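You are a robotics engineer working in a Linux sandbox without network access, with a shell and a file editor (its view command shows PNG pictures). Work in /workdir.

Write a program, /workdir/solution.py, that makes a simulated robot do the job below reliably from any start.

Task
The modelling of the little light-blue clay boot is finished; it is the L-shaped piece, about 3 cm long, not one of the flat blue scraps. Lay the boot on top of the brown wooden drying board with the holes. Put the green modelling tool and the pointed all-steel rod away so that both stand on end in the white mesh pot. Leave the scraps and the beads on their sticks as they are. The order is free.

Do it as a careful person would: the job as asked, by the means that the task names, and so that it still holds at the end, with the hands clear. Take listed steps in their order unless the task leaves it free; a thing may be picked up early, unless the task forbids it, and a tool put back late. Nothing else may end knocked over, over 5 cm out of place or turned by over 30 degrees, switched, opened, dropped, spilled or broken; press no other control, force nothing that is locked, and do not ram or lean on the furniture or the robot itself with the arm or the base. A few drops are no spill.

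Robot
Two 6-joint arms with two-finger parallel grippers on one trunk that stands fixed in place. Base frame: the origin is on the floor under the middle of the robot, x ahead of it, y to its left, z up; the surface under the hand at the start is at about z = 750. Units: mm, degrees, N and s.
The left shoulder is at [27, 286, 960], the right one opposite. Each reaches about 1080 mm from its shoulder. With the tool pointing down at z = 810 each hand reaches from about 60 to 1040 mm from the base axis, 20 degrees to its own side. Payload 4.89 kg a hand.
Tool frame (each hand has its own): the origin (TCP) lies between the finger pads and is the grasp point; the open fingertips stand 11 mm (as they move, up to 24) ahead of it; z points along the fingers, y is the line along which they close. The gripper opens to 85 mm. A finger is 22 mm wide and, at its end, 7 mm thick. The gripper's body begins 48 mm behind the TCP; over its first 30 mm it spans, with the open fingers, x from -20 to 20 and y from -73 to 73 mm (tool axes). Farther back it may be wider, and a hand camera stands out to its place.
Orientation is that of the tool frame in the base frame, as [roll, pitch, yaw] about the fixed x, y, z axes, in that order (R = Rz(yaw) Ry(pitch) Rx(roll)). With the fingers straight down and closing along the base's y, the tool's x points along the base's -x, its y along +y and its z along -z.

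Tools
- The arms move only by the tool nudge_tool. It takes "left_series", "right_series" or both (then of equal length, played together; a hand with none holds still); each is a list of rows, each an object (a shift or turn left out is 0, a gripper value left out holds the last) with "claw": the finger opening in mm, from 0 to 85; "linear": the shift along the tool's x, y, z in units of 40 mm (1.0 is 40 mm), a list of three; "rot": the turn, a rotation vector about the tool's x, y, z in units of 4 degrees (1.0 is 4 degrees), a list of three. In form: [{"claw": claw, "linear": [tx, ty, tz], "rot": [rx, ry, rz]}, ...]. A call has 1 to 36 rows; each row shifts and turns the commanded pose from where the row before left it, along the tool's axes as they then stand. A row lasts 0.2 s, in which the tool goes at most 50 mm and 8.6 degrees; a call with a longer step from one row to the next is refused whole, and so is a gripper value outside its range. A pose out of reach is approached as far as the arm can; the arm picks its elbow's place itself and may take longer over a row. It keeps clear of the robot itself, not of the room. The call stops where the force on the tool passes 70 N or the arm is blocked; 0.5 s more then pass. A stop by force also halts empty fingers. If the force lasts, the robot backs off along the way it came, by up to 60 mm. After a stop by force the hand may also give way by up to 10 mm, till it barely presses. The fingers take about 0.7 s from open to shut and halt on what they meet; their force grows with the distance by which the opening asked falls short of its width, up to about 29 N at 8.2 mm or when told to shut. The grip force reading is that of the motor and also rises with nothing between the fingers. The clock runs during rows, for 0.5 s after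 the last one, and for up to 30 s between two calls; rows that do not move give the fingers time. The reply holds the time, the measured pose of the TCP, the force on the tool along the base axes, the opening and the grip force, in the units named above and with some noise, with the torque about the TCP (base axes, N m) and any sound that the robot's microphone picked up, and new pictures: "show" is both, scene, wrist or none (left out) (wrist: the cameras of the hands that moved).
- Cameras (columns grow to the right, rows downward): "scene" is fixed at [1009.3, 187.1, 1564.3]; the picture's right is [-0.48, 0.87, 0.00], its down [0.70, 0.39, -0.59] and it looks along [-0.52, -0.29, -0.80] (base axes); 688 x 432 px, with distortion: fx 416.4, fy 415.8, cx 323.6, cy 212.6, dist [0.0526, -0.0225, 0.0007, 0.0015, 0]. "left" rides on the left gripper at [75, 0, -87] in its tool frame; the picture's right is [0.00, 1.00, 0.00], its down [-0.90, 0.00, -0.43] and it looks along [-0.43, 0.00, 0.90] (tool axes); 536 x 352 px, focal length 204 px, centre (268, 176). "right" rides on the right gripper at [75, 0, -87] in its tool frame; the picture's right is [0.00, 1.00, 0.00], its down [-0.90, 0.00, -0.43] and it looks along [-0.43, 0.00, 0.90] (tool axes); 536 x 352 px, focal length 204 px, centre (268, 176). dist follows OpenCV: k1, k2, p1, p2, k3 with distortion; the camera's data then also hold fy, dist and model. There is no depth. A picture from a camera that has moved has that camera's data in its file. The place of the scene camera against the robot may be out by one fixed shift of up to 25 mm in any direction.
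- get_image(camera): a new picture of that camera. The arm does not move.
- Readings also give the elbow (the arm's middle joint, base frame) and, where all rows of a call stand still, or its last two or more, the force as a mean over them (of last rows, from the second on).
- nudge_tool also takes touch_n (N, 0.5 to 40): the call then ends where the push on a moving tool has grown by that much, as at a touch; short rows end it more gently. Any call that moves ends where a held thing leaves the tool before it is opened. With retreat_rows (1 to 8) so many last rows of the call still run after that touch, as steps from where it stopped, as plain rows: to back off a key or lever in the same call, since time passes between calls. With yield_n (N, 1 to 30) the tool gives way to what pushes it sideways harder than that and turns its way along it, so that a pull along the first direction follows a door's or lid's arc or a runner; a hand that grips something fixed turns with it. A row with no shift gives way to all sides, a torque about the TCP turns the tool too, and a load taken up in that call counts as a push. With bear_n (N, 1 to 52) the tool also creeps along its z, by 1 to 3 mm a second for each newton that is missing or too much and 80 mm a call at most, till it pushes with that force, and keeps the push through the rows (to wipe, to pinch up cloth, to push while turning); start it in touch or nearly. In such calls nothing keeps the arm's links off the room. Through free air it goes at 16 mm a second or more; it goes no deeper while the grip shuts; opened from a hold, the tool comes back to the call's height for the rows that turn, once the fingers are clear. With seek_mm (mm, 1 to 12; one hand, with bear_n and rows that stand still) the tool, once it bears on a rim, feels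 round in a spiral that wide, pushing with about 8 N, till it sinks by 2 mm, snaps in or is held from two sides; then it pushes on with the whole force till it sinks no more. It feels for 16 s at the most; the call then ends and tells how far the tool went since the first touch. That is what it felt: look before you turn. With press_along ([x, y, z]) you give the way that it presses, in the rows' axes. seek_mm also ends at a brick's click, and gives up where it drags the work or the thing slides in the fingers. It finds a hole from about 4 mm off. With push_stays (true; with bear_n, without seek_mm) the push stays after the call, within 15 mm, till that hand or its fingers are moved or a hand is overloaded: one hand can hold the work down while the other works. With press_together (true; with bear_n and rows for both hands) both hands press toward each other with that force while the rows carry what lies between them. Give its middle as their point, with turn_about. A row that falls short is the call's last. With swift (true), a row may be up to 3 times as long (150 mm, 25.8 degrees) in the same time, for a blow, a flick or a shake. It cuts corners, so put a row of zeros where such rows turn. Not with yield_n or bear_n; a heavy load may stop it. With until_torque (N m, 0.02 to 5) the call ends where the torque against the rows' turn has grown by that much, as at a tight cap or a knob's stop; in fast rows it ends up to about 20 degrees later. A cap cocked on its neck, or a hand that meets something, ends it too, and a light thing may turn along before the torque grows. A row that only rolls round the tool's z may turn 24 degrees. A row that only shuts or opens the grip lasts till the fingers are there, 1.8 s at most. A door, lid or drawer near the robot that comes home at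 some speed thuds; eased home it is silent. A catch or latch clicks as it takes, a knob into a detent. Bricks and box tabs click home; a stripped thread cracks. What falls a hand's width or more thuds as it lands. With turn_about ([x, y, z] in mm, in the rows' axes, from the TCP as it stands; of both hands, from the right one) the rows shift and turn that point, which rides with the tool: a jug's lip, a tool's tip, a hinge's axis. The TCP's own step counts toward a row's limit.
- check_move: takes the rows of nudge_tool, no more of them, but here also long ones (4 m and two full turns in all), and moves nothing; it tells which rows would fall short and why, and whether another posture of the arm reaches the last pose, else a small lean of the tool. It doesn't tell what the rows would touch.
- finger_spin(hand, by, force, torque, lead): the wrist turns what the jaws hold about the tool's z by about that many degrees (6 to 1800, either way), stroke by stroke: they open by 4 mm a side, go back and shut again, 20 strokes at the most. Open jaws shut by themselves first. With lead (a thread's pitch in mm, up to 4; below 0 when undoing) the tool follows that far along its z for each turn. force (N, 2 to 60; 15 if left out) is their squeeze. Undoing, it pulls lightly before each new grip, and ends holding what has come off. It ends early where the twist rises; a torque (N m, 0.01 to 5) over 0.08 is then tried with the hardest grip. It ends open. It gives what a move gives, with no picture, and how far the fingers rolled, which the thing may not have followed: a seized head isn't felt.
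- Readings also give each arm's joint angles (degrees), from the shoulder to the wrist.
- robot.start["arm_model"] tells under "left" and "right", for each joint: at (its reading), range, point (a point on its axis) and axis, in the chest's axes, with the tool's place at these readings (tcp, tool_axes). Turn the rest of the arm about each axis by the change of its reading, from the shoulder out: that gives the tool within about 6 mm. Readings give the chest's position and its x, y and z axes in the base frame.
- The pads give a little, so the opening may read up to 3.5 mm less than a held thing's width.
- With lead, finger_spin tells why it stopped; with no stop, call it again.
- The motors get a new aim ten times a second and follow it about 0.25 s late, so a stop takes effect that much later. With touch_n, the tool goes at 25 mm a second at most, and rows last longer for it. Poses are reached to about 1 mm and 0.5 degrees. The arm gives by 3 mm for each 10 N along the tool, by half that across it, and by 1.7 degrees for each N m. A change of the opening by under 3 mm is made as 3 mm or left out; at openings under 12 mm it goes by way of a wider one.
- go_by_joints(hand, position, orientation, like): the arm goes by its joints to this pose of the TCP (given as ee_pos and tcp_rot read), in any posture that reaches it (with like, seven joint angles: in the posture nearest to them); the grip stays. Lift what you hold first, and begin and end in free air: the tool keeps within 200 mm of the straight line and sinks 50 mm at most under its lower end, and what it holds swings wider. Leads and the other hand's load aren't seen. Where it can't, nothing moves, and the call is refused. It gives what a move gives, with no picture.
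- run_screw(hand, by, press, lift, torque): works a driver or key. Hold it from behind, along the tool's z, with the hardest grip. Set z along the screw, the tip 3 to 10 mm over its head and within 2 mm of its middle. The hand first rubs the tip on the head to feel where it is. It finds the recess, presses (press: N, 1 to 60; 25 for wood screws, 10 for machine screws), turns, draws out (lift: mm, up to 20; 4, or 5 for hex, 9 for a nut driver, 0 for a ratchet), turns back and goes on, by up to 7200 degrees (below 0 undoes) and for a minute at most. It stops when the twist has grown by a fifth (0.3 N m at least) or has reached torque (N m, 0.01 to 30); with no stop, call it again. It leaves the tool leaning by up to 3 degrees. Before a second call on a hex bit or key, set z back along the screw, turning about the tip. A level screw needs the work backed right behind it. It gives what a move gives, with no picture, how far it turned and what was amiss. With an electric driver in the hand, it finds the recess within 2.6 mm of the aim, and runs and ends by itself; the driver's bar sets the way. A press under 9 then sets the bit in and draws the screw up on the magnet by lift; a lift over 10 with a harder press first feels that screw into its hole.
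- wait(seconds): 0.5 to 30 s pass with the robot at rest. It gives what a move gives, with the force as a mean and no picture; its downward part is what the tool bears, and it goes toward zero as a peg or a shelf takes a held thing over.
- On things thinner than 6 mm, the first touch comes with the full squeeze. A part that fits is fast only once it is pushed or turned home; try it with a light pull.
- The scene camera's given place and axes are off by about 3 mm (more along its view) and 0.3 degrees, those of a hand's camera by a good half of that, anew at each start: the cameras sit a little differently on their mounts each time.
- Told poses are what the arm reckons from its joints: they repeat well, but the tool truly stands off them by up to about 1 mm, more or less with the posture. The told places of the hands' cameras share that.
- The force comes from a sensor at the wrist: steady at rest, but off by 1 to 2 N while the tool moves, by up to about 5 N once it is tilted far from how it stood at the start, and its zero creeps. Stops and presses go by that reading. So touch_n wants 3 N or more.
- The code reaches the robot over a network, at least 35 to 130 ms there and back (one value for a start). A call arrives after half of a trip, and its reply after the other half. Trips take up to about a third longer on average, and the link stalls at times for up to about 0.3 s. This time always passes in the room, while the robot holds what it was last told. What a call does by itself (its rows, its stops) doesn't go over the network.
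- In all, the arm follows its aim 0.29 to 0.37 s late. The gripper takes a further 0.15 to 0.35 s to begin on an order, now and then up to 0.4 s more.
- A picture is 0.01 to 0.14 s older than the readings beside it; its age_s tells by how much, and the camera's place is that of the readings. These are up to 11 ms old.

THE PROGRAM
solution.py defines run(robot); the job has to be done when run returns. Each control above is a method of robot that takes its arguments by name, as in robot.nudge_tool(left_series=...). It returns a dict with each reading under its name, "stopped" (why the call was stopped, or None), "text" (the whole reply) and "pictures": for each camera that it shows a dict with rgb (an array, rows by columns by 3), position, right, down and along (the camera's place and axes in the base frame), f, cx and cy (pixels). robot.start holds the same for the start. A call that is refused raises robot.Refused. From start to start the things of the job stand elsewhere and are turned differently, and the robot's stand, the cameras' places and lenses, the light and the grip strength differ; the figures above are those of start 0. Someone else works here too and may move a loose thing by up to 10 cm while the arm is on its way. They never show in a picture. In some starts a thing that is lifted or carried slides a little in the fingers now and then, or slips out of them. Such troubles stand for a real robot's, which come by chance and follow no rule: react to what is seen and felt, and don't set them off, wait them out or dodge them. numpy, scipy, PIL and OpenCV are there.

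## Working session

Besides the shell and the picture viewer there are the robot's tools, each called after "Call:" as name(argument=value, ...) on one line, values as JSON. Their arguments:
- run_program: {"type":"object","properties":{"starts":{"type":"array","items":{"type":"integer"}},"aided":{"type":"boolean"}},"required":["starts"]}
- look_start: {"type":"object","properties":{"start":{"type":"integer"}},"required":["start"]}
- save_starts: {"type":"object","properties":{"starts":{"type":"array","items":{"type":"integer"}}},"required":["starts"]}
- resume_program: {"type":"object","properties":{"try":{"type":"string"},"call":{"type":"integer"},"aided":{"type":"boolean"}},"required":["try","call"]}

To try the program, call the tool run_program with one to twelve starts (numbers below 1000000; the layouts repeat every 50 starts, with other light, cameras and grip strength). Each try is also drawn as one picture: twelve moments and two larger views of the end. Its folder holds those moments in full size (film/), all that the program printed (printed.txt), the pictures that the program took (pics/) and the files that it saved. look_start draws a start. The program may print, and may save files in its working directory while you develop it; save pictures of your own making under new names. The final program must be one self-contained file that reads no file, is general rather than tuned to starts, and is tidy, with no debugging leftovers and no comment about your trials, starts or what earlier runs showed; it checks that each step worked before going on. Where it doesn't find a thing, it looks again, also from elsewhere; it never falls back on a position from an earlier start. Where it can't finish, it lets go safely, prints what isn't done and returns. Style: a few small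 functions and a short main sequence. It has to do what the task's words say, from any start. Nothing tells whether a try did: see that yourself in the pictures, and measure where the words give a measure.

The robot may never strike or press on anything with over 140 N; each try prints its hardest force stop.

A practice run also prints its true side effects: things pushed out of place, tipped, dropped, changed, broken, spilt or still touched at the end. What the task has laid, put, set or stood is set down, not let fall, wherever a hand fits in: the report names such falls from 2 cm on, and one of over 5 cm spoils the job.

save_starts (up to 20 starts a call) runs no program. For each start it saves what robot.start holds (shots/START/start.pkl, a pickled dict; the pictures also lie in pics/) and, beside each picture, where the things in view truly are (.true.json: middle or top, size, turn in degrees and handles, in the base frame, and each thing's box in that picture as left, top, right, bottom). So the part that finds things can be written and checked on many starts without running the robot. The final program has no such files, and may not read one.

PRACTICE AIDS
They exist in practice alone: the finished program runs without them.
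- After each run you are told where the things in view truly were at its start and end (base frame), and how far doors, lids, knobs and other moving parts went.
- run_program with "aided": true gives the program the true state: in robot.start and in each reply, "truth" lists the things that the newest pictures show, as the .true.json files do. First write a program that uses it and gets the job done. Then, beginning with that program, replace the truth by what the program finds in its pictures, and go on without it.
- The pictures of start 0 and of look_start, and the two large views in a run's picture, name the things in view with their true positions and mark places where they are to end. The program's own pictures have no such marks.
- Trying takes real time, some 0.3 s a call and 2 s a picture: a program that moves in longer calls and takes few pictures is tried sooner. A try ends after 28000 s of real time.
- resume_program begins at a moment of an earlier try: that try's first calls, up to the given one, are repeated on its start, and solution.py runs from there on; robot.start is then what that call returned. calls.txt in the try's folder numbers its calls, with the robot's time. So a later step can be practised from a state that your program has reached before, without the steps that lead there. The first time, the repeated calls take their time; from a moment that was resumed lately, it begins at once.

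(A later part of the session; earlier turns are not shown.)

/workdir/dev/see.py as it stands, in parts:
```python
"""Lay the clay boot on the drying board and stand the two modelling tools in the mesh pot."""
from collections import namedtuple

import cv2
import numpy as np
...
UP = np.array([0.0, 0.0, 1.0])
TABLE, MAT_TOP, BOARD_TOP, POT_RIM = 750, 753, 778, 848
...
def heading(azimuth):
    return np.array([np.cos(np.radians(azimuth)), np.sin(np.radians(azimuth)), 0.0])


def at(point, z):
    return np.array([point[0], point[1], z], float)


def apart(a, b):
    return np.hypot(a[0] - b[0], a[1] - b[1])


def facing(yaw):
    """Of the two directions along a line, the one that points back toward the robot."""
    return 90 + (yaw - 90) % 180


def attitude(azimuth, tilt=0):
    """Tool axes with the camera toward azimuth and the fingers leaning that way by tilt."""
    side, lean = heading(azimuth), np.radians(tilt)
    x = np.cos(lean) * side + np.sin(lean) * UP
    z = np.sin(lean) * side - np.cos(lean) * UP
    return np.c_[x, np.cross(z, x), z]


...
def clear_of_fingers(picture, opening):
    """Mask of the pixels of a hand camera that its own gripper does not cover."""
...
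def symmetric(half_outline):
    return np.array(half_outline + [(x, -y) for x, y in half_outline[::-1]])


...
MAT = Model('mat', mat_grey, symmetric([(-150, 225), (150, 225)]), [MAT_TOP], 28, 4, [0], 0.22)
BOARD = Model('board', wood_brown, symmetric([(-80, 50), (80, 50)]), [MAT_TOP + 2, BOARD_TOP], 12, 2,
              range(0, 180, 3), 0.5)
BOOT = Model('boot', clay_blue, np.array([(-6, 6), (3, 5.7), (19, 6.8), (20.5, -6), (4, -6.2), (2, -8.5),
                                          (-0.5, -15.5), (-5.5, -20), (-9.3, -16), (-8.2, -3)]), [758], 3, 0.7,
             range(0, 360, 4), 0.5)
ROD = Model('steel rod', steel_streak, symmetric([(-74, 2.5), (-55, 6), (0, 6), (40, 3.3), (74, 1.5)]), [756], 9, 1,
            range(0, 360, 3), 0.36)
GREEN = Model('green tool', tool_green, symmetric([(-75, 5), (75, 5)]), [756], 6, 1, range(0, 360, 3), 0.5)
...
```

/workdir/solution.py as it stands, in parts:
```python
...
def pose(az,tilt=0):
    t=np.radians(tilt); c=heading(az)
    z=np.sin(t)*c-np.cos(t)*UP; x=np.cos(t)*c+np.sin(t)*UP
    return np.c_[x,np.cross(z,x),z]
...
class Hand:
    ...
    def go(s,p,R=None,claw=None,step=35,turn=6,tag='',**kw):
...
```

```bash
cd /workdir && python - <<'E'
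s=open('dev/see.py').read()
s=s.replace("""             range(0, 360, 4), 0.5)
ROD""","""             range(0, 360, 4), 0.6)
ROD""")
s=s.replace("from collections import namedtuple\n","from collections import namedtuple\nfrom itertools import cycle\n")
open('dev/see.py','w').write(s)
E
cat > dev/act.py <<'E'


def nearby(model, yaw, spread=15):
    return model._replace(yaws=yaw + np.arange(-spread, spread + 1, 1.5))


def stub(tool):
    """Model of a short stretch of a tool."""
    return tool._replace(outline=symmetric([(-22, 5), (22, 5)]), yaws=range(0, 180, 6))


# ---------------------------------------------------------------- moving

LOW, HIGH = 815, 950    # heights of travel: under the lamp, and over all that stands on the table
FINGERTIP = 24          # how far nearly shut fingers reach beyond the grasp point


class Trouble(Exception):
    """A step did not turn out as planned."""


class Hand:
    def __init__(self, robot, side):
        self.robot, self.side, self.outward = robot, side, 1 if side == 'left' else -1
        self.taken_from = None
        self.read(robot.start)

    def read(self, reply):
        self.place = np.array(reply[self.side + '_ee_pos'])
        self.opening = reply[self.side + '_grip_width']
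        self.axes = Rotation.from_euler('xyz', reply[self.side + '_tcp_rot'], degrees=True).as_matrix()
        self.azimuth = (np.degrees(np.arctan2(self.axes[1, 1], self.axes[0, 1])) + 90) % 360
        self.tilt = np.degrees(np.arctan2(self.axes[2, 0], -self.axes[2, 2]))

    def play(self, rows, **options):
        reply = self.robot.nudge_tool(**{self.side + '_series': rows}, **options)
        self.read(reply)
        return reply['stopped']

    def move(self, place, azimuth=None, tilt=None, step=35, **options):
        """Go straight to a pose. With touch_n, tells whether a touch ended the move."""
        start = np.r_[self.place, self.azimuth, self.tilt]
        change = np.r_[place, self.azimuth if azimuth is None else azimuth, self.tilt if tilt is None else tilt] - start
        count = 1 + int(max(np.linalg.norm(change[:3]) / step, np.linalg.norm(change[3:]) / 6.5))
        frames = [self.axes] + [attitude(*(start + change * (i + 1) / count)[3:]) for i in range(count)]
        rows = [{'linear': (now.T @ change[:3] / count / 40).tolist(),
                 'rot': (np.degrees(Rotation.from_matrix(now.T @ then).as_rotvec()) / 4).tolist()}
                for now, then in zip(frames, frames[1:])]
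        for first in range(0, count, 36):
            stopped = self.play(rows[first:first + 36], **options)
            if stopped and 'left the tool' in stopped:
                self.taken_from = None
                raise Trouble('it slipped out of the fingers')
            if stopped and not options:
                raise Trouble('the arm was stopped on its way')
            if stopped:
                return True
        if np.linalg.norm(self.place - place) > 12:
            raise Trouble('the arm does not reach')
        return False

    def grip(self, opening):
        self.play([{'claw': opening}])
        return self.opening

    def look(self):
        picture = dict(self.robot.get_image(camera=self.side)['pictures'][self.side])
        picture['clear'] = clear_of_fingers(picture, self.opening)
        return picture


class Bench:
    """The two hands and what they have learnt about the table."""

    def __init__(self, robot):
        self.left, self.right = Hand(robot, 'left'), Hand(robot, 'right')
        self.mat = self.pot = None
        self.survey_shifts = cycle((0, -130, 130))

    @property
    def lamp(self):
        """Beyond this x the desk lamp hangs over the table, and the wrist has to stay low."""
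        return 500 if self.mat is None else self.mat[0] - 25

    def floor(self, point):
        return MAT_TOP if np.all(np.abs(point - self.mat)[:2] < (150, 225)) else TABLE

    def travel(self, hand, place, azimuth, tilt=0, height=HIGH):
        """Go up, across and down to a pose, ducking under the lamp."""
        def way_up(point):
            edge, low = (min(point[0], self.lamp), point[1]), max(point[2], LOW)
            return [point, at(point, low), at(edge, low), at(edge, max(low, height))]

        for point in way_up(hand.place):
            if np.linalg.norm(point - hand.place) > 3:
                hand.move(point)
        for point in way_up(place)[::-1]:
            if np.linalg.norm(np.r_[point - hand.place, azimuth - hand.azimuth, tilt - hand.tilt]) > 3:
                hand.move(point, azimuth, tilt)

    def park(self, hand):
        self.travel(hand, at((400, 480 * hand.outward), 1050), 180)

    def call_on(self, hand):
        """Give the table to this hand alone."""
        self.park(self.right if hand is self.left else self.left)
        return hand


# ---------------------------------------------------------------- finding

VIEWPOINTS = [(-70, -30), (-50, 130), (-130, 50), (-70, -140), (-290, -130), (-290, 130), (-290, -390)]


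def survey(bench):
    """Look along the near side of the table with both hands, for the mat and the pot."""
    shift, pictures = next(bench.survey_shifts), []
    for hand, y in ((bench.right, -330), (bench.left, 200)):
        bench.travel(bench.call_on(hand), at((400, y + shift), 1050), 180, 12)
        pictures.append(hand.look())
    if bench.mat is None:
        mat = match(MAT, pictures, np.array([650, 0, 0]), 260)
        if mat.score < MAT.sure:
            raise Trouble('the mat is not to be seen')
        bench.mat = mat.place
    strip = [match_pot(picture, at((bench.mat[0] - 340, y), 0), 170)
             for picture in pictures for y in range(-660, 661, 330)]
    bench.pot = max(strip, key=lambda fit: fit.score).place


def overviews(bench, hand, viewpoints=VIEWPOINTS):
    """Pictures of the table from one viewpoint after another, each with the middle of what it shows."""
    hand.grip(85)
    for offset in viewpoints:
        place = at(bench.mat[:2] + offset, HIGH)
        bench.travel(hand, place, 180, -5)
        yield hand.look(), place


def search(bench, hand, model):
    for picture, middle in overviews(bench, hand):
        found = match(model, [picture], middle, 190)
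        if found.score >= model.sure:
            return found
    raise Trouble(f'the {model.name} is not to be seen')


def confirm(hand, model, found, reach=22):
    """Look again from close by, since things may be moved while the hand is on its way."""
    again = match(nearby(model, found.yaw), [hand.look()], found.place, reach)
    if again.score < model.sure:
        raise Trouble(f'the {model.name} is no longer where it was seen')
    return again


# ---------------------------------------------------------------- the boot

AJAR, PINCH = 22, 8.5   # openings round the boot's shaft and on it
GENTLE = (8.3, 9.05)    # pinches that hold the soft clay without spoiling it


def rehearse_pinch(hand):
    """Leave the fingers ajar so that their next closing is a gentle one.

    Narrow openings are reached only coarsely, but after the fingers were shut the same closings
    end at the same widths. So try them in the air, and repeat all before the first gentle one."""
    def closings():
        hand.grip(0)
        while True:
            hand.grip(AJAR)
            yield
            hand.grip(PINCH)

    for count, _ in zip(range(9), closings()):
        pass


def pick_boot(bench, hand):
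    boot = search(bench, hand, BOOT)
    prepare_pinch(hand)
    for back, z in ((26, 808), (26, 795)):
        azimuth = (boot.yaw + 180) % 360
        over = at(boot.place + back * heading(boot.yaw), z)
        bench.travel(hand, over, azimuth, height=min(HIGH, hand.place[2]))
        boot = confirm(hand, BOOT, boot)
    shaft, azimuth = boot.place + 15.5 * heading(boot.yaw), (boot.yaw + 180) % 360
    level = bench.floor(shaft) + FINGERTIP + 1.7
    hand.move(at(shaft, level + 12), azimuth, 0)
    if hand.move(at(shaft, level), azimuth, 0, step=4, touch_n=3) and hand.place[2] > level + 2:
        raise Trouble('the fingers met something beside the boot')
    hand.grip(PINCH)
    hand.taken_from = hand.place, azimuth
    hand.move(at(shaft, LOW), step=8)
    check_boot_held(hand)


def check_boot_held(hand):
    in_fingers = nearby(BOOT, hand.azimuth - 180, 21)._replace(heights=[hand.place[2] - 20])
    if match(in_fingers, [hand.look()], hand.place + 15.5 * heading(hand.azimuth), 5).score < 0.33:
        raise Trouble('the boot is not in the fingers')


def find_board(bench, hand):
    for picture, middle in overviews(bench, hand, [(-50, 130), (-40, 230), (-40, 30)]):
        board = match(BOARD, [picture], at(bench.mat[:2] + (60, 130), 0), 220)
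        if board.score >= BOARD.sure:
            return board, picture
    raise Trouble('the board is not to be seen')


def free_corner(board):
    """Grasp point and azimuth at the board's near right corner, with the hand's thin side to the beads."""
    along = 180 + board.yaw % 180
    return board.place + 48 * heading(along) - 20 * heading(along + 90), along - 40


def lay_boot(bench):
    hand = bench.call_on(bench.left)
    board, _ = find_board(bench, hand)
    pick_boot(bench, hand)
    for _ in range(3):
        corner, azimuth = free_corner(board)
        bench.travel(hand, at(corner, LOW), azimuth, height=LOW)
        board = confirm(hand, BOARD._replace(sure=0.2), board, 110)
        if apart(free_corner(board)[0], corner) < 10:
            break
    else:
        raise Trouble('the board does not stay in its place')
    check_boot_held(hand)
    hand.move(at(corner, BOARD_TOP + FINGERTIP + 2), step=3, touch_n=3)
    hand.grip(AJAR + 2)
    hand.taken_from = None
    hand.move(at(corner, LOW + 15), step=10)


def boot_is_laid(bench):
    board, picture = find_board(bench, bench.call_on(bench.left))
    boot = match(BOOT._replace(heights=[BOARD_TOP + 5]), [picture], board.place, 75)
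    offset = np.array([heading(board.yaw), heading(board.yaw + 90)]) @ (boot.place - board.place)
    return boot.score >= BOOT.sure and np.all(np.abs(offset) < (76, 46))


# ---------------------------------------------------------------- the tools

POT_SURE = 0.33
STEEP = 74              # tilt of the hand that brings a held tool nearly upright


def pick_tool(bench, hand, tool):
    """Take the tool by the half nearer to the robot. Returns its free end in the hand's axes."""
    found = search(bench, hand, tool)
    azimuth = facing(found.yaw)
    hand.grip(60)
    over = found.place + 55 * heading(azimuth)
    bench.travel(hand, at(over, 835 if over[0] < bench.lamp else LOW), azimuth)
    found = confirm(hand, tool, found)
    azimuth += (found.yaw - azimuth + 90) % 180 - 90
    far_end, grasp = found.place - 74 * heading(azimuth), found.place + 40 * heading(azimuth)
    stretch = match(nearby(stub(tool), azimuth), [hand.look()], grasp, 9)
    azimuth, across = stretch.yaw, heading(stretch.yaw + 90)
    grasp += across * (across @ (stretch.place - grasp))
    level = bench.floor(grasp) + FINGERTIP
    hand.grip(26)
    hand.move(at(grasp, level + 20), azimuth, 0)
    hand.move(at(grasp, level - 6), azimuth, 0, step=3, touch_n=3)
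    if hand.place[2] > level + 4:
        raise Trouble(f'the fingers met something beside the {tool.name}')
    hand.move(hand.place + UP)
    if not 3 < hand.grip(0) < 14:
        raise Trouble(f'the {tool.name} is not in the fingers')
    hand.taken_from = hand.place, azimuth
    free_end = hand.axes.T @ (at(far_end, hand.place[2] - 21) - hand.place)
    hand.move(at(grasp, LOW), step=10)
    return free_end


def hand_for_pot(bench):
    return bench.call_on(bench.left if bench.pot[1] > -30 else bench.right)


def look_into_pot(bench, hand):
    """Bring the camera right above the pot, following it if it was moved."""
    for _ in range(5):
        swing = np.degrees(np.arccos(np.clip((bench.lamp - 20 - bench.pot[0]) / 235, -0.2, 0.94)))
        azimuth = 180 + hand.outward * swing
        bench.travel(hand, at(bench.pot - 65 * heading(azimuth), HIGH + 15), azimuth, 10)
        picture = hand.look()
        pot = match_pot(picture, bench.pot, 120)
        if pot.score < POT_SURE:
            survey(bench)
            bench.call_on(hand)
            continue
        moved, bench.pot = apart(pot.place, bench.pot), pot.place
        if moved < 15:
            return picture
    raise Trouble('the pot is not to be seen')


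def stand_in_pot(bench, hand, free_end, side):
    """Turn the held tool upright, lower its free end to the floor of the pot and let it go."""
    for back, aside in ((14, 12 * side), (14, -12 * side), (0, 0)):
        look_into_pot(bench, hand)
        if hand.opening < 3:
            raise Trouble('it slipped out of the fingers')
        azimuth = hand.azimuth
        axes = attitude(azimuth, STEEP)
        spot = bench.pot - back * heading(azimuth) + aside * axes[:, 1] - axes @ free_end
        hand.move(spot + (POT_RIM + 62) * UP, azimuth, STEEP)
        blocked = hand.move(spot + (TABLE + 28) * UP, step=15, touch_n=5)
        if not blocked and hand.move(spot + (TABLE - 20) * UP, step=3, touch_n=3):
            hand.grip(45)
            hand.taken_from = None
            hand.move(hand.place - 40 * axes[:, 2] + 70 * UP)
            return
        hand.move(spot + (POT_RIM + 62) * UP)
    raise Trouble('the way into the pot is blocked')


def stow_tool(bench, tool, side):
    hand = hand_for_pot(bench)
    stand_in_pot(bench, hand, pick_tool(bench, hand, tool), side)


def tool_is_stowed(bench, tool):
    picture = look_into_pot(bench, hand_for_pot(bench))
    return match(stub(tool)._replace(heights=[TABLE + 10]), [picture], bench.pot, 18).score > 0.11


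# ---------------------------------------------------------------- the job

def let_go(bench):
    """Set down whatever a hand still holds where it was taken from, and open the fingers."""
    for hand in (bench.left, bench.right):
        if hand.taken_from:
            (place, azimuth), hand.taken_from = hand.taken_from, None
            bench.travel(hand, place + 15 * UP, azimuth, height=hand.place[2])
            hand.move(place, step=3, touch_n=3)
            hand.grip(AJAR + 2)


def persist(bench, task, do, is_done, tries=6):
    reason = 'it did not stay there'
    for _ in range(tries):
        try:
            try:
                do()
            except Trouble as trouble:
                reason = trouble
                let_go(bench)
            if is_done():
                return True
        except Trouble as trouble:
            reason = trouble
    print(f'Not done: {task} ({reason}).')
    return False


def run(robot):
    bench = Bench(robot)
    for hand in (bench.right, bench.left):
        hand.move(at((400, hand.place[1]), hand.place[2]))
    if persist(bench, 'anything', lambda: survey(bench), lambda: bench.pot is not None):
        persist(bench, 'laying the boot on the board', lambda: lay_boot(bench), lambda: boot_is_laid(bench))
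        for tool, side in ((ROD, 1), (GREEN, -1)):
            persist(bench, f'standing the {tool.name} in the pot',
                    lambda: stow_tool(bench, tool, side), lambda: tool_is_stowed(bench, tool))
    for hand in (bench.left, bench.right):
        bench.park(hand)
E
python - <<'E'
s=open('/workdir/dev/act.py').read()
a=s.index('def rehearse_pinch'); b=s.index('def pick_boot')
s=s[:a]+'''def prepare_pinch(hand):
    """Leave the fingers ajar so that their next closing is a gentle one.

    Narrow openings are reached only coarsely, but once the fingers were shut, the same closings end
    at the same widths. So try them in the air, then repeat those before the first gentle one."""
    def close_once():
        hand.grip(AJAR)
        return hand.grip(PINCH)

    hand.grip(0)
    before = next((count for count in range(9) if GENTLE[0] < close_once() < GENTLE[1]), 0)
    hand.grip(AJAR)
    hand.grip(0)
    for _ in range(before):
        close_once()
    hand.grip(AJAR)


'''+s[b:]
open('/workdir/dev/act.py','w').write(s)
E
cat > dev/wrap.py <<'E'


# ================================================================ logging wrapper (development only)
import pickle, sys, time, traceback
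_F=open('trace.txt','w'); _LOG=[]; _T={}; _EV=[]
np.set_printoptions(precision=1,suppress=True,linewidth=200)
_KEY={'boot':'creased clay boot','board':'wooden drying board','green tool':'green modelling tool','steel rod':'steel detail rod','pot':'pot'}
def _p(*a): print(*a,file=_F,flush=True)
def _who():
    return '/'.join(f.name for f in traceback.extract_stack()[:-2] if f.name in _NAMES)
_NAMES={'survey','search','confirm','prepare_pinch','pick_boot','check_boot_held','find_board','lay_boot','boot_is_laid','pick_tool','look_into_pot','stand_in_pot','tool_is_stowed','let_go','park'}|set(globals().get('_MORE',()))
_c=lambda t:np.array(t.get('centre',t.get('top')))
def _note(rep):
    for t in rep.get('truth',[]):
        if t['name'] in _KEY.values():
            o=_T.get(t['name'])
            if o is None or np.abs(_c(o)-_c(t)).max()>2: _p('     truth',t['name'],_c(t),t.get('yaw'),t.get('tilt'))
        _T[t['name']]=t
class _Spy:
    def __init__(s,r): s.r=r; s.start=r.start; s.Refused=r.Refused; s.n=0; _note(r.start)
    def nudge_tool(s,**k):
        r=s.r.nudge_tool(**k); s.n+=1; h='left' if 'left_series' in k else 'right'; rows=k[h+'_series']; _note(r); s.last=r
        extra=[l for l in r['text'].split('\n') if not l.startswith(('left','right','chest','t:','stopped'))]
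        _p(s.n,_who(),h[0],'t',r['t'],'claw' if 'claw' in rows[0] else f'n{len(rows)}',rows[0].get('claw',''),np.array(r[h+'_ee_pos']),np.array(r[h+'_tcp_rot']).round(),'F',r[h+'_ft_force'],'w',r[h+'_grip_width'],'g',r[h+'_gripper_force'],('STOP '+r['stopped'][:110]) if r['stopped'] else '',('EXTRA',extra) if extra else '')
        return r
    def get_image(s,**k):
        r=s.r.get_image(**k); s.n+=1; _note(r); h=k['camera']
        _LOG.append((_who(),dict(pictures=r['pictures'],truth=list(_T.values()),opening=s.last[h+'_grip_width'] if h in('left','right') else 0,call=s.n)))
        _p(s.n,_who(),'picture',len(_LOG)-1); return r
    def __getattr__(s,n): return getattr(s.r,n)
_match,_match_pot,_run,_init=match,match_pot,run,Trouble.__init__
def _err(name,f):
    t=_T.get(_KEY.get(name)); return '' if t is None else f'err {(f.place-_c(t))[:2]} true_yaw {t.get("yaw")} z {_c(t)[2]}'
def match(model,*a,**k):
    f=_match(model,*a,**k); _p('   MATCH',_who().split('/')[-1],model.name,f'{f.score:.2f}',f.place[:2],f.yaw,_err(model.name,f)); return f
def match_pot(*a,**k):
    f=_match_pot(*a,**k)
    if f.score>0.2 or 'survey' not in _who(): _p('   MATCH',_who().split('/')[-1],'pot',f'{f.score:.2f}',f.place[:2],_err('pot',f))
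    return f
def _tinit(s,*a): _init(s,*a); _p('  TROUBLE',a); print('trouble:',*a)
Trouble.__init__=_tinit
def run(robot):
    try: _run(_Spy(robot))
    finally: pickle.dump(_LOG,open('log.pkl','wb')); _F.close()
E
cat > dev/build.py <<'E'
import sys
s=open('/workdir/dev/see.py').read()+open('/workdir/dev/act.py').read()
if 'log' in sys.argv: s+=open('/workdir/dev/wrap.py').read()
compile(s,'solution.py','exec'); open('/workdir/solution.py','w').write(s); print(len(s.splitlines()),'lines')
E
python dev/build.py log
```

```text
614 lines
```

Call:
run_program(starts=[0,5], aided=true)

```text
start 0: the program ran to its end; ended at 185 s after 114 calls; force stops 0; side effects: none; picture: runs/014_start0/film.png
truly, at the start (base frame, mm): creased clay boot middle [703.0, -28.0, 758.0]; wooden drying board middle [818.0, 106.0, 765.0], turned -108.0 degrees; green modelling tool middle [633.0, -78.0, 756.0], turned 37.0 degrees; pot top [455.0, -243.0, 754.0], turned 25.0 degrees; steel detail rod middle [694.0, -120.0, 756.0], turned 36.0 degrees; tablet next key middle [707.0, -318.0, 852.0], slid to -0.0 (shut 0.0, open 1.0); tablet back key middle [695.0, -306.0, 827.0], slid to -0.0 (shut 0.0, open 1.0); tablet power key middle [677.0, -287.0, 787.0], slid to -0.0 (shut 0.0, open 1.0); bead bowl middle [590.0, -340.0, 767.0], turned -90.0 degrees; brush pot middle [455.0, -243.0, 799.0], turned 25.0 degrees; blue clay ball middle [615.0, 285.0, 769.0]; white tablet middle [758.0, -244.0, 818.0], turned -136.0 degrees; tablet holder middle [761.0, -247.0, 817.0], turned to 0.1 degrees (shut 0.0, open -45.0); pointed clay offcut middle [635.0, 21.0, 755.0]; black clay ball middle [688.0, 275.0, 765.0]; lamp head middle [802.0, -140.0, 1115.0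], turned to 15.0 degrees (shut 0.0, open 30.0)
truly, at the end (base frame, mm): creased clay boot middle [768.0, 53.0, 783.0]; wooden drying board middle [818.0, 106.0, 765.0], turned -108.0 degrees; green modelling tool middle [436.0, -253.0, 818.0], turned -30.0 degrees; pot top [454.0, -242.0, 754.0], turned 25.0 degrees; steel detail rod middle [447.0, -242.0, 814.0], turned -6.0 degrees; offcut tub lid middle [610.0, 605.0, 792.0], turned -82.0 degrees; large display base middle [650.0, -460.0, 802.0], turned -90.0 degrees; brush pot middle [454.0, -242.0, 799.0], turned 25.0 degrees; striped work cloth middle [415.0, 682.0, 752.0], its own corners [[300.0, 778.0, 751.0], [314.0, 575.0, 751.0], [523.0, 592.0, 751.0], [506.0, 794.0, 753.0]], 94% lying open; turntable plate middle [650.0, -460.0, 791.0], turned to -0.0 degrees (shut 0.0, open 360.0); clear rolling paddle middle [615.0, 495.0, 767.0], turned -94.0 degrees; bead bowl middle [590.0, -340.0, 767.0], turned -90.0 degrees; pink paint pan middle [600.0, -585.0, 756.0], turned -90.0 degrees; offcut tub middle [610.0, 605.0, 772.0], turned -82.0 degrees; clear clay roller middle [645.0, 413.0, 762.0], turned -89.0 degrees; modelling turntable middle [650.0, -460.0, 766.0], turned -90.0 degrees
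truly, parts that move: tablet next key slides from 0 (shut) to 1 (open) mm: -0 at the start, -0 to -0 on the way, -0 at the end; tablet back key slides from 0 (shut) to 1 (open) mm: -0 at the start, -0 to -0 on the way, -0 at the end; tablet power key slides from 0 (shut) to 1 (open) mm: -0 at the start, -0 to -0 on the way, -0 at the end; tablet holder turns from 0 (shut) to -45 (open) degrees: 0.1 at the start, 0.1 to 0.1 on the way, 0.1 at the end; lamp head turns from 0 (shut) to 30 (open) degrees: 15 at the start, 15 to 15 on the way, 15 at the end; turntable plate turns from 0 (shut) to 360 (open) degrees: -0 at the start, -0 to -0 on the way, -0 at the end; tablet case stand turns from 0 (shut) to -40 (open) degrees: 0 at the start, 0 to 0 on the way, 0 at the end

start 5: the program ran to its end; ended at 158 s after 109 calls; force stops 0; side effects: none; picture: runs/014_start5/film.png
truly, at the start (base frame, mm): creased clay boot middle [603.0, -28.0, 758.0]; wooden drying board middle [718.0, 106.0, 765.0], turned -108.0 degrees; green modelling tool middle [533.0, -78.0, 756.0], turned 37.0 degrees; pot top [355.0, 53.0, 754.0], turned -138.0 degrees; steel detail rod middle [594.0, -120.0, 756.0], turned 36.0 degrees; lamp head middle [702.0, -140.0, 1115.0], turned to 15.0 degrees (shut 0.0, open 30.0); tablet next key middle [607.0, -318.0, 852.0], slid to -0.0 (shut 0.0, open 1.0); tablet back key middle [595.0, -306.0, 827.0], slid to -0.0 (shut 0.0, open 1.0); white tablet middle [658.0, -244.0, 818.0], turned -136.0 degrees; tablet holder middle [661.0, -247.0, 817.0], turned to 0.1 degrees (shut 0.0, open -45.0); blue clay ball middle [515.0, 285.0, 769.0]; black clay ball middle [588.0, 275.0, 765.0]; blue clay tub lid middle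 [695.0, 285.0, 792.0], turned -98.0 degrees; pink clay ball middle [580.0, 345.0, 768.0]; lamp arm middle [857.0, -140.0, 1125.0], turned to -0.0 degrees (shut 0.0, open 60.0); white work tile middle [545.0, 310.0, 753.0], turned -88.0 degrees
truly, at the end (base frame, mm): creased clay boot middle [670.0, 49.0, 783.0]; wooden drying board middle [718.0, 106.0, 765.0], turned -108.0 degrees; green modelling tool middle [349.0, 35.0, 818.0], turned 8.0 degrees; pot top [354.0, 53.0, 754.0], turned -138.0 degrees; steel detail rod middle [346.0, 50.0, 814.0], turned 41.0 degrees; large display base middle [550.0, -460.0, 802.0], turned -90.0 degrees; turntable plate middle [550.0, -460.0, 791.0], turned to -0.0 degrees (shut 0.0, open 360.0); offcut tub lid middle [510.0, 605.0, 792.0], turned -82.0 degrees; clear rolling paddle middle [515.0, 495.0, 767.0], turned -94.0 degrees; pink paint pan middle [500.0, -585.0, 756.0], turned -90.0 degrees; modelling turntable middle [550.0, -460.0, 766.0], turned -90.0 degrees; tablet next key middle [607.0, -318.0, 852.0], slid to -0.0 (shut 0.0, open 1.0); offcut tub middle [510.0, 605.0, 772.0], turned -82.0 degrees; bead bowl middle [490.0, -340.0, 767.0], turned -90.0 degrees; clear clay roller middle [545.0, 413.0, 762.0], turned -89.0 degrees; tablet back key middle [595.0, -306.0, 827.0], slid to -0.0 (shut 0.0, open 1.0)
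truly, parts that move: lamp head turns from 0 (shut) to 30 (open) degrees: 15 at the start, 15 to 15 on the way, 15 at the end; tablet next key slides from 0 (shut) to 1 (open) mm: -0 at the start, -0 to -0 on the way, -0 at the end; tablet back key slides from 0 (shut) to 1 (open) mm: -0 at the start, -0 to -0 on the way, -0 at the end; tablet holder turns from 0 (shut) to -45 (open) degrees: 0.1 at the start, 0.1 to 0.1 on the way, 0.1 at the end; lamp arm turns from 0 (shut) to 60 (open) degrees: -0 at the start, -0 to -0 on the way, -0 at the end; tablet power key slides from 0 (shut) to 1 (open) mm: -0 at the start, -0 to -0 on the way, -0 at the end; kitchen scale tare button slides from 0 (shut) to 2 (open) mm: -0 at the start, -0 to -0 on the way, -0 at the end; turntable plate turns from 0 (shut) to 360 (open) degrees: -0 at the start, -0 to -0 on the way, -0 at the end
```

```bash
cd /workdir && cut -c1-175 runs/014_start0/trace.txt | sed 's/stow_tool//' | grep -v "prepare_pinch.*claw 22" | head -150
```

```text
     truth creased clay boot [703. -28. 758.] None None
     truth wooden drying board [818. 106. 765.] -108.0 0
     truth green modelling tool [633. -78. 756.] 37.0 0
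     truth pot [ 455. -243.  754.] 25.0 None
     truth steel detail rod [ 694. -120.  756.] 36.0 1
1  r t 2.0 n6  [ 399.9 -282.7 1016.8] [ 180.    0. -180.] F [0.1, -0.3, 0.2] w 85.3 g 0.1  
2  l t 4.0 n6  [399.8 153.  996.8] [-180.    0.  180.] F [-0.4, 0.2, -0.1] w 85.3 g 0.1  
3 survey/park l t 6.8 n10  [ 399.9  479.9 1049.9] [-180.   -0. -180.] F [-0.6, -0.8, -0.7] w 85.3 g 0.0  
4 survey r t 8.1 n2  [ 399.8 -330.5 1049.9] [ 180.  -12. -180.] F [-0.4, 0.2, -0.5] w 85.3 g 0.2  
5 survey picture 0
6 survey/park r t 10.1 n5  [ 400. -480. 1050.] [-180.   -0. -180.] F [0.2, -0.1, -0.3] w 85.3 g 0.1  
7 survey l t 12.5 n8  [ 399.5  199.2 1048.3] [180. -12. 180.] F [-0.6, 0.7, -0.2] w 85.3 g 0.0  
8 survey picture 1
   MATCH survey mat 0.34 [710. -48.] 0 
   MATCH survey pot 0.41 [ 454.  -241.5] err [-1.   1.5] true_yaw 25.0 z 754.0
   MATCH survey pot 0.20 [ 455.5 -244.5] err [ 0.5 -1.5] true_yaw 25.0 z 754.0
   MATCH survey pot 0.25 [248.5 169.5] err [-206.5  412.5] true_yaw 25.0 z 754.0
   MATCH survey pot 0.25 [248.5 169.5] err [-206.5  412.5] true_yaw 25.0 z 754.0
9 lay_boot/find_board l t 14.0 claw 85 [ 399.6  199.6 1048.3] [180. -12. 180.] F [-0.6, 0.9, -0.4] w 85.3 g 0.0  
10 lay_boot/find_board l t 16.6 n9  [660.8  82.4 950.9] [-180.    5. -180.] F [-1.4, -0.6, -0.2] w 85.3 g 0.0  
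11 lay_boot/find_board picture 2
   MATCH find_board board 0.75 [812. 104.] 72 err [-6. -2.] true_yaw -108.0 z 765.0
12 lay_boot/pick_boot/search l t 18.3 claw 85 [660.8  82.8 950.9] [-180.    5. -180.] F [-1.7, 0.0, -0.2] w 85.3 g 0.0  
13 lay_boot/pick_boot/search l t 20.2 n5  [640.1 -78.4 949.6] [-180.    5. -180.] F [-1.3, 0.5, 0.3] w 85.3 g 0.0  
14 lay_boot/pick_boot/search picture 3
   MATCH search boot 0.77 [698.1 -22.7] 32 err [-4.9  5.3] true_yaw None z 758.0
15 lay_boot/pick_boot/prepare_pinch l t 24.7 claw 0 [640.1 -78.4 949.6] [-180.    5. -180.] F [-1.2, 0.6, 0.1] w 0.0 g 23.2  
17 lay_boot/pick_boot/prepare_pinch l t 27.5 claw 8.5 [640.1 -78.4 949.6] [-180.    5. -180.] F [-1.1, 0.6, 0.4] w 8.0 g 0.0  
19 lay_boot/pick_boot/prepare_pinch l t 30.3 claw 8.5 [640.1 -78.4 949.6] [-180.    5. -180.] F [-1.3, 0.6, 0.1] w 8.0 g 0.0  
21 lay_boot/pick_boot/prepare_pinch l t 33.1 claw 8.5 [640.1 -78.4 949.6] [-180.    5. -180.] F [-1.4, 0.8, 0.1] w 8.0 g 0.0  
23 lay_boot/pick_boot/prepare_pinch l t 36.0 claw 8.5 [640.1 -78.4 949.6] [-180.    5. -180.] F [-1.4, 0.8, 0.3] w 8.0 g 0.1  
25 lay_boot/pick_boot/prepare_pinch l t 38.8 claw 8.5 [640.1 -78.4 949.6] [-180.    5. -180.] F [-1.4, 0.7, 0.1] w 8.0 g 0.0  
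27 lay_boot/pick_boot/prepare_pinch l t 41.6 claw 8.5 [640.1 -78.4 949.6] [-180.    5. -180.] F [-1.2, 0.8, 0.4] w 8.0 g 0.0  
29 lay_boot/pick_boot/prepare_pinch l t 44.6 claw 8.5 [640.1 -78.4 949.6] [-180.    5. -180.] F [-1.3, 0.8, 0.4] w 7.6 g 0.1  
31 lay_boot/pick_boot/prepare_pinch l t 47.4 claw 8.5 [640.1 -78.4 949.6] [-180.    5. -180.] F [-1.4, 0.8, 0.3] w 7.6 g 0.0  
33 lay_boot/pick_boot/prepare_pinch l t 50.2 claw 8.5 [640.1 -78.4 949.6] [-180.    5. -180.] F [-1.4, 0.8, -0.1] w 9.7 g 0.1  
35 lay_boot/pick_boot/prepare_pinch l t 53.1 claw 0 [640.1 -78.4 949.6] [-180.    5. -180.] F [-1.6, 0.7, 0.2] w 0.0 g 20.4  
37 lay_boot/pick_boot l t 56.5 n5  [684.2  -8.6 950.1] [-180.    0. -148.] F [-0.8, -0.5, -0.3] w 22.0 g 0.1  
38 lay_boot/pick_boot l t 58.1 n4  [685.3  -9.4 815.1] [-180.   -0. -148.] F [-1.1, -0.2, 0.0] w 22.0 g 0.1  
39 lay_boot/pick_boot l t 59.1 n1  [719.9  -8.8 814.9] [ 180.   -0. -148.] F [-0.9, -0.4, -0.2] w 22.0 g 0.1  
40 lay_boot/pick_boot l t 60.1 n1  [719.9  -8.8 807.8] [ 180.   -0. -148.] F [-0.4, -0.2, -0.5] w 22.0 g 0.0  
41 lay_boot/pick_boot/confirm picture 4
   MATCH confirm boot 0.85 [698.8 -24.1] 32.0 err [-4.2  3.9] true_yaw None z 758.0
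42 lay_boot/pick_boot l t 61.3 n1  [720.1  -9.2 815.3] [ 180.    0. -148.] F [-1.0, -0.2, -0.8] w 22.0 g 0.0  
43 lay_boot/pick_boot l t 62.5 n2  [685.1  -8.4 815. ] [-180.    0. -148.] F [-0.7, 0.2, 0.1] w 22.0 g 0.0  
44 lay_boot/pick_boot l t 63.7 n2  [720.9 -10.6 814.5] [ 180.   -0. -148.] F [-1.1, 0.0, 0.0] w 22.0 g 0.1  
45 lay_boot/pick_boot l t 64.8 n1  [720.8 -10.7 795.8] [ 180.   -0. -148.] F [-0.6, 0.6, -0.1] w 22.0 g 0.1  
46 lay_boot/pick_boot/confirm picture 5
   MATCH confirm boot 0.86 [699.5 -24.1] 32.0 err [-3.5  3.9] true_yaw None z 758.0
47 lay_boot/pick_boot l t 66.0 n1  [712.8 -14.9 790.4] [ 180.    0. -148.] F [-0.3, -0.2, 0.0] w 22.0 g 0.1  
48 lay_boot/pick_boot l t 67.4 n3  [712.5 -16.3 778.4] [ 180.   -0. -148.] F [-0.8, 0.2, 0.4] w 22.0 g 0.0  
49 lay_boot/pick_boot l t 68.8 claw 8.5 [712.5 -16.3 778.5] [ 180.   -0. -148.] F [-0.5, 0.2, 0.1] w 8.0 g 0.3  
     truth creased clay boot [703. -28. 795.] None None
50 lay_boot/pick_boot l t 70.6 n5  [712.3 -16.5 814.8] [ 180.   -0. -148.] F [-0.4, 0.2, -0.6] w 8.0 g 0.2  
51 lay_boot/pick_boot/check_boot_held picture 6
   MATCH check_boot_held boot 0.46 [697.7 -23.9] 39.00000000000003 err [-5.3  4.1] true_yaw None z 794.0
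     truth creased clay boot [675. -27. 795.] None None
52 lay_boot l t 71.8 n1  [685.4 -15.5 815. ] [ 180.   -0. -148.] F [-0.3, 0.2, 0.0] w 8.0 g 0.7  
     truth creased clay boot [675.  53. 795.] None None
53 lay_boot l t 73.2 n3  [684.4  63.9 815.1] [-180.    0. -148.] F [-0.9, -0.1, 0.0] w 8.0 g 0.1  
     truth creased clay boot [768.  53. 793.] None None
54 lay_boot l t 74.7 n3  [778.2  64.3 814. ] [ 180.   -0. -148.] F [-0.9, 0.4, 0.0] w 8.0 g 0.5  
55 lay_boot/confirm picture 7
   MATCH confirm board 0.33 [816. 106.] 72.0 err [-2.  0.] true_yaw -108.0 z 765.0
56 lay_boot/check_boot_held picture 8
   MATCH check_boot_held boot 0.47 [763.7  57.5] 36.49965093290905 err [-4.3  4.5] true_yaw None z 794.0
     truth creased clay boot [768.  53. 784.] None None
57 lay_boot l t 76.7 n4  [778.   64.5 804.5] [ 180.    0. -148.] F [-1.0, -0.4, 0.2] w 8.0 g 0.3  
58 lay_boot l t 78.1 claw 24 [777.9  64.5 804.4] [-180.    0. -148.] F [-0.8, -0.1, 0.5] w 23.9 g 0.0  
59 lay_boot l t 79.5 n3  [778.6  64.7 829.8] [ 180.    0. -148.] F [-1.1, -0.2, -0.9] w 23.9 g 0.1  
60 boot_is_laid/find_board l t 81.4 claw 85 [778.5  64.5 829.8] [ 180.    0. -148.] F [-1.0, -0.5, -0.6] w 85.3 g 0.2  
61 boot_is_laid/find_board l t 82.8 n3  [685.2  65.  829.8] [-180.    0. -148.] F [-1.5, -0.3, 0.4] w 85.3 g 0.1  
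62 boot_is_laid/find_board l t 84.4 n4  [684.9  64.9 950.5] [ 180.    0. -148.] F [-1.3, -0.1, -0.7] w 85.3 g 0.0  
63 boot_is_laid/find_board l t 86.2 n5  [660.3  81.1 949.9] [ 180.    5. -180.] F [-0.7, -0.4, -0.2] w 85.3 g 0.0  
64 boot_is_laid/find_board picture 9
   MATCH find_board board 0.68 [810. 106.] 72 err [-8.  0.] true_yaw -108.0 z 765.0
   MATCH boot_is_laid boot 0.81 [763.8  60.5] 32 err [-4.2  7.5] true_yaw None z 783.0
65 park l t 91.3 n14  [ 400.7  481.2 1048.8] [-180.    0.  180.] F [-1.3, -0.5, 0.3] w 85.3 g 0.0  
66 pick_tool/search r t 92.3 claw 85 [ 400.  -479.7 1050. ] [-180.   -0.  180.] F [0.1, -0.2, -0.4] w 85.3 g 0.0  
67 pick_tool/search r t 96.1 n14  [639.7 -77.3 950.9] [-180.    5.  180.] F [-0.8, -0.9, -0.1] w 85.3 g 0.1  
68 pick_tool/search picture 10
   MATCH search steel rod 0.45 [ 690. -120.] 36 err [-4.  0.] true_yaw 36.0 z 756.0
69 pick_tool r t 101.0 claw 60 [639.7 -77.7 951. ] [180.   5. 180.] F [-0.5, -0.7, -0.4] w 60.3 g 0.0  
70 pick_tool r t 103.0 n6  [ 646.3 -152.7  950.4] [-180.    0. -144.] F [-0.1, -0.3, 0.2] w 60.3 g 0.1  
71 pick_tool r t 104.6 n4  [ 645.3 -152.5  835.4] [ 180.   -0. -144.] F [0.0, -0.6, 0.3] w 60.1 g 0.1  
72 pick_tool/confirm picture 11
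   MATCH confirm steel rod 0.48 [ 694. -118.] 34.5 err [0. 2.] true_yaw 36.0 z 756.0
73 pick_tool picture 12
   MATCH pick_tool steel rod 0.43 [ 655.  -148.7] 216.0 err [-39.  -28.7] true_yaw 36.0 z 756.0
74 pick_tool r t 107.1 claw 26 [ 645.2 -152.6  835.5] [ 180.   -0. -144.] F [0.2, -0.3, 0.3] w 26.0 g 0.0  
75 pick_tool r t 108.3 n2  [ 662.6 -143.   796. ] [ 180.   -0. -144.] F [-0.2, 0.1, -0.3] w 26.0 g 0.1  
76 pick_tool r t 110.9 n9  [ 662.7 -142.9  776.9] [-180.    0. -144.] F [0.1, -0.5, 0.9] w 26.5 g 0.1 STOP stopped in row 9 (right hand): the force on the tool changed by as m
77 pick_tool r t 111.9 n1  [ 662.7 -143.   778. ] [-180.    0. -144.] F [0.1, -0.1, 0.2] w 26.5 g 0.0  
78 pick_tool r t 113.5 claw 0 [ 662.7 -143.   778. ] [-180.    0. -144.] F [0.0, -0.4, -0.1] w 7.1 g 28.5  
     truth steel detail rod [ 694. -120.  793.] 36.0 1
79 pick_tool r t 115.1 n4  [ 662.4 -143.   815.1] [-180.    0. -144.] F [-0.4, -0.8, -0.9] w 7.1 g 28.7  
     truth steel detail rod [ 695. -120.  928.] 36.0 1
80 stand_in_pot/look_into_pot r t 116.7 n4  [ 663.3 -143.5  949.7] [-180.    0. -144.] F [0.2, -0.4, -1.4] w 7.1 g 29.0  
     truth steel detail rod [ 543. -285.  936.] -26.0 12
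81 stand_in_pot/look_into_pot r t 119.6 n10  [ 512.8 -269.9  964.8] [180. -10. 154.] F [0.5, -0.5, 0.2] w 7.1 g 28.6  
82 stand_in_pot/look_into_pot picture 13
   MATCH look_into_pot pot 0.57 [ 454. -243.] err [-1.  0.] true_yaw 25.0 z 754.0
     truth steel detail rod [ 454. -230.  982.] -27.0 76
83 stand_in_pot r t 122.6 n10  [ 463.  -234.3 1025.7] [180. -74. 154.] F [2.2, -0.9, 3.8] w 7.1 g 28.9  
     truth steel detail rod [ 453. -230.  850.] -26.0 76
84 stand_in_pot r t 128.7 n9  [ 462.2 -234.8  893.4] [180. -74. 154.] F [1.9, -0.5, 4.7] w 7.1 g 29.2  
     truth steel detail rod [ 453. -230.  826.] -26.0 75
85 stand_in_pot r t 131.4 n16  [ 462.5 -233.9  869.2] [180. -74. 154.] F [2.0, -0.4, 4.6] w 7.1 g 28.8 STOP stopped in row 10 (right hand): the force on the tool changed by as
     truth steel detail rod [ 446. -241.  814.] -6.0 56
86 stand_in_pot r t 133.1 claw 45 [ 462.4 -233.9  869.2] [180. -74. 154.] F [2.0, -0.4, 4.9] w 45.6 g 0.1  
87 stand_in_pot r t 134.5 n3  [ 496.8 -250.6  950.6] [-179.  -74.  153.] F [1.9, -0.4, 3.5] w 45.6 g 0.1  
88 tool_is_stowed/look_into_pot r t 137.3 n10  [ 512.6 -271.9  965.7] [180. -10. 154.] F [0.4, -0.4, 0.1] w 45.6 g 0.0  
89 tool_is_stowed/look_into_pot picture 14
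   MATCH look_into_pot pot 0.49 [ 454. -243.] err [ 0. -1.] true_yaw 25.0 z 754.0
   MATCH tool_is_stowed steel rod 0.66 [ 436. -239.] 174 err [-10.   2.] true_yaw -6.0 z 814.0
90 pick_tool/search r t 139.1 claw 85 [ 512.6 -271.8  965.6] [180. -10. 154.] F [0.4, -0.2, 0.0] w 85.3 g 0.1  
91 pick_tool/search r t 141.5 n7  [638.9 -76.8 949. ] [-180.    5.  180.] F [0.0, -0.7, 0.0] w 85.3 g 0.0  
92 pick_tool/search picture 15
   MATCH search green tool 0.62 [631. -76.] 39 err [-2.  2.] true_yaw 37.0 z 756.0
93 pick_tool r t 146.4 claw 60 [639.  -76.7 949.5] [-180.    5.  180.] F [-0.2, -0.7, -0.1] w 60.3 g 0.1  
94 pick_tool r t 148.7 n7  [ 588.8 -111.6  949.9] [ 180.    0. -141.] F [-0.1, -0.1, -0.2] w 60.3 g 0.2  
95 pick_tool r t 150.3 n4  [ 588.4 -110.9  835. ] [-180.   -0. -141.] F [0.1, -0.3, 0.0] w 60.3 g 0.1  
96 pick_tool/confirm picture 16
   MATCH confirm green tool 0.60 [630. -78.] 39.0 err [-3.  0.] true_yaw 37.0 z 756.0
97 pick_tool picture 17
   MATCH pick_tool green tool 0.61 [607.9 -95.2] 219.0 err [-25.1 -17.2] true_yaw 37.0 z 756.0
98 pick_tool r t 152.4 claw 26 [ 588.3 -110.8  835. ] [-180.   -0. -141.] F [-0.3, 0.0, 0.1] w 26.5 g 0.2  
99 pick_tool r t 153.6 n2  [ 598.6 -102.8  797.3] [ 180.    0. -141.] F [0.0, -0.6, 0.3] w 26.5 g 0.0  
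100 pick_tool r t 156.2 n9  [ 598.9 -102.9  777. ] [ 180.    0. -141.] F [0.6, -1.2, 1.0] w 26.5 g 0.1 STOP stopped in row 9 (right hand): the force on the tool changed by as 
101 pick_tool r t 157.2 n1  [ 598.5 -103.   777.9] [ 180.    0. -141.] F [0.0, -0.8, 0.0] w 26.5 g 0.0  
     truth green modelling tool [635. -82. 756.] 31.0 0
102 pick_tool r t 158.6 claw 0 [ 598.5 -103.   777.9] [ 180.    0. -141.] F [0.1, -1.1, -0.2] w 7.1 g 29.0  
     truth green modelling tool [635. -82. 793.] 31.0 1
103 pick_tool r t 160.2 n4  [ 598.6 -102.3  815.6] [-180.   -0. -141.] F [0.4, -0.2, -0.6] w 7.1 g 28.7  
     truth green modelling tool [635. -82. 928.] 31.0 0
104 stand_in_pot/look_into_pot r t 161.8 n4  [ 598.3 -102.5  949.9] [ 180.    0. -141.] F [-0.2, -0.3, -0.5] w 7.1 g 29.1  
     truth green modelling tool [ 542. -295.  936.] -35.0 10
105 stand_in_pot/look_into_pot r t 164.8 n11  [ 512.  -271.4  964.5] [-180.  -10.  153.] F [0.7, -0.1, 0.6] w 7.1 g 28.7  
106 stand_in_pot/look_into_pot picture 18
   MATCH look_into_pot pot 0.49 [ 454.  -241.5] err [0.  0.5] true_yaw 25.0 z 754.0
     truth green modelling tool [ 440. -255.  980.] -55.0 74
107 stand_in_pot r t 167.8 n10  [ 451.7 -252.7 1026.2] [-180.  -74.  153.] F [2.6, -0.6, 4.1] w 7.1 g 28.3  
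     truth green modelling tool [ 440. -255.  847.] -54.0 74
108 stand_in_pot r t 173.9 n9  [ 451.6 -252.8  893.3] [-180.  -74.  153.] F [1.7, -0.4, 5.0] w 7.1 g 29.1  
     truth green modelling tool [ 440. -255.  827.] -54.0 73
109 stand_in_pot r t 176.4 n16  [ 451.7 -252.5  873.1] [-180.  -74.  153.] F [2.4, -0.2, 4.6] w 7.1 g 28.7 STOP stopped in row 9 (right hand): the force on the tool changed by
     truth green modelling tool [ 436. -253.  818.] -30.0 103
110 stand_in_pot r t 178.0 claw 45 [ 451.6 -252.5  873.2] [-180.  -74.  153.] F [2.5, -0.2, 4.5] w 45.2 g 0.0  
111 stand_in_pot r t 179.4 n3  [ 486.1 -269.9  954.5] [179. -74. 154.] F [2.4, -0.4, 3.6] w 45.2 g 0.1  
112 tool_is_stowed/look_into_pot r t 182.2 n10  [ 511.9 -270.3  965.3] [180. -10. 154.] F [-0.3, -0.4, 0.2] w 45.2 g 0.0  
```

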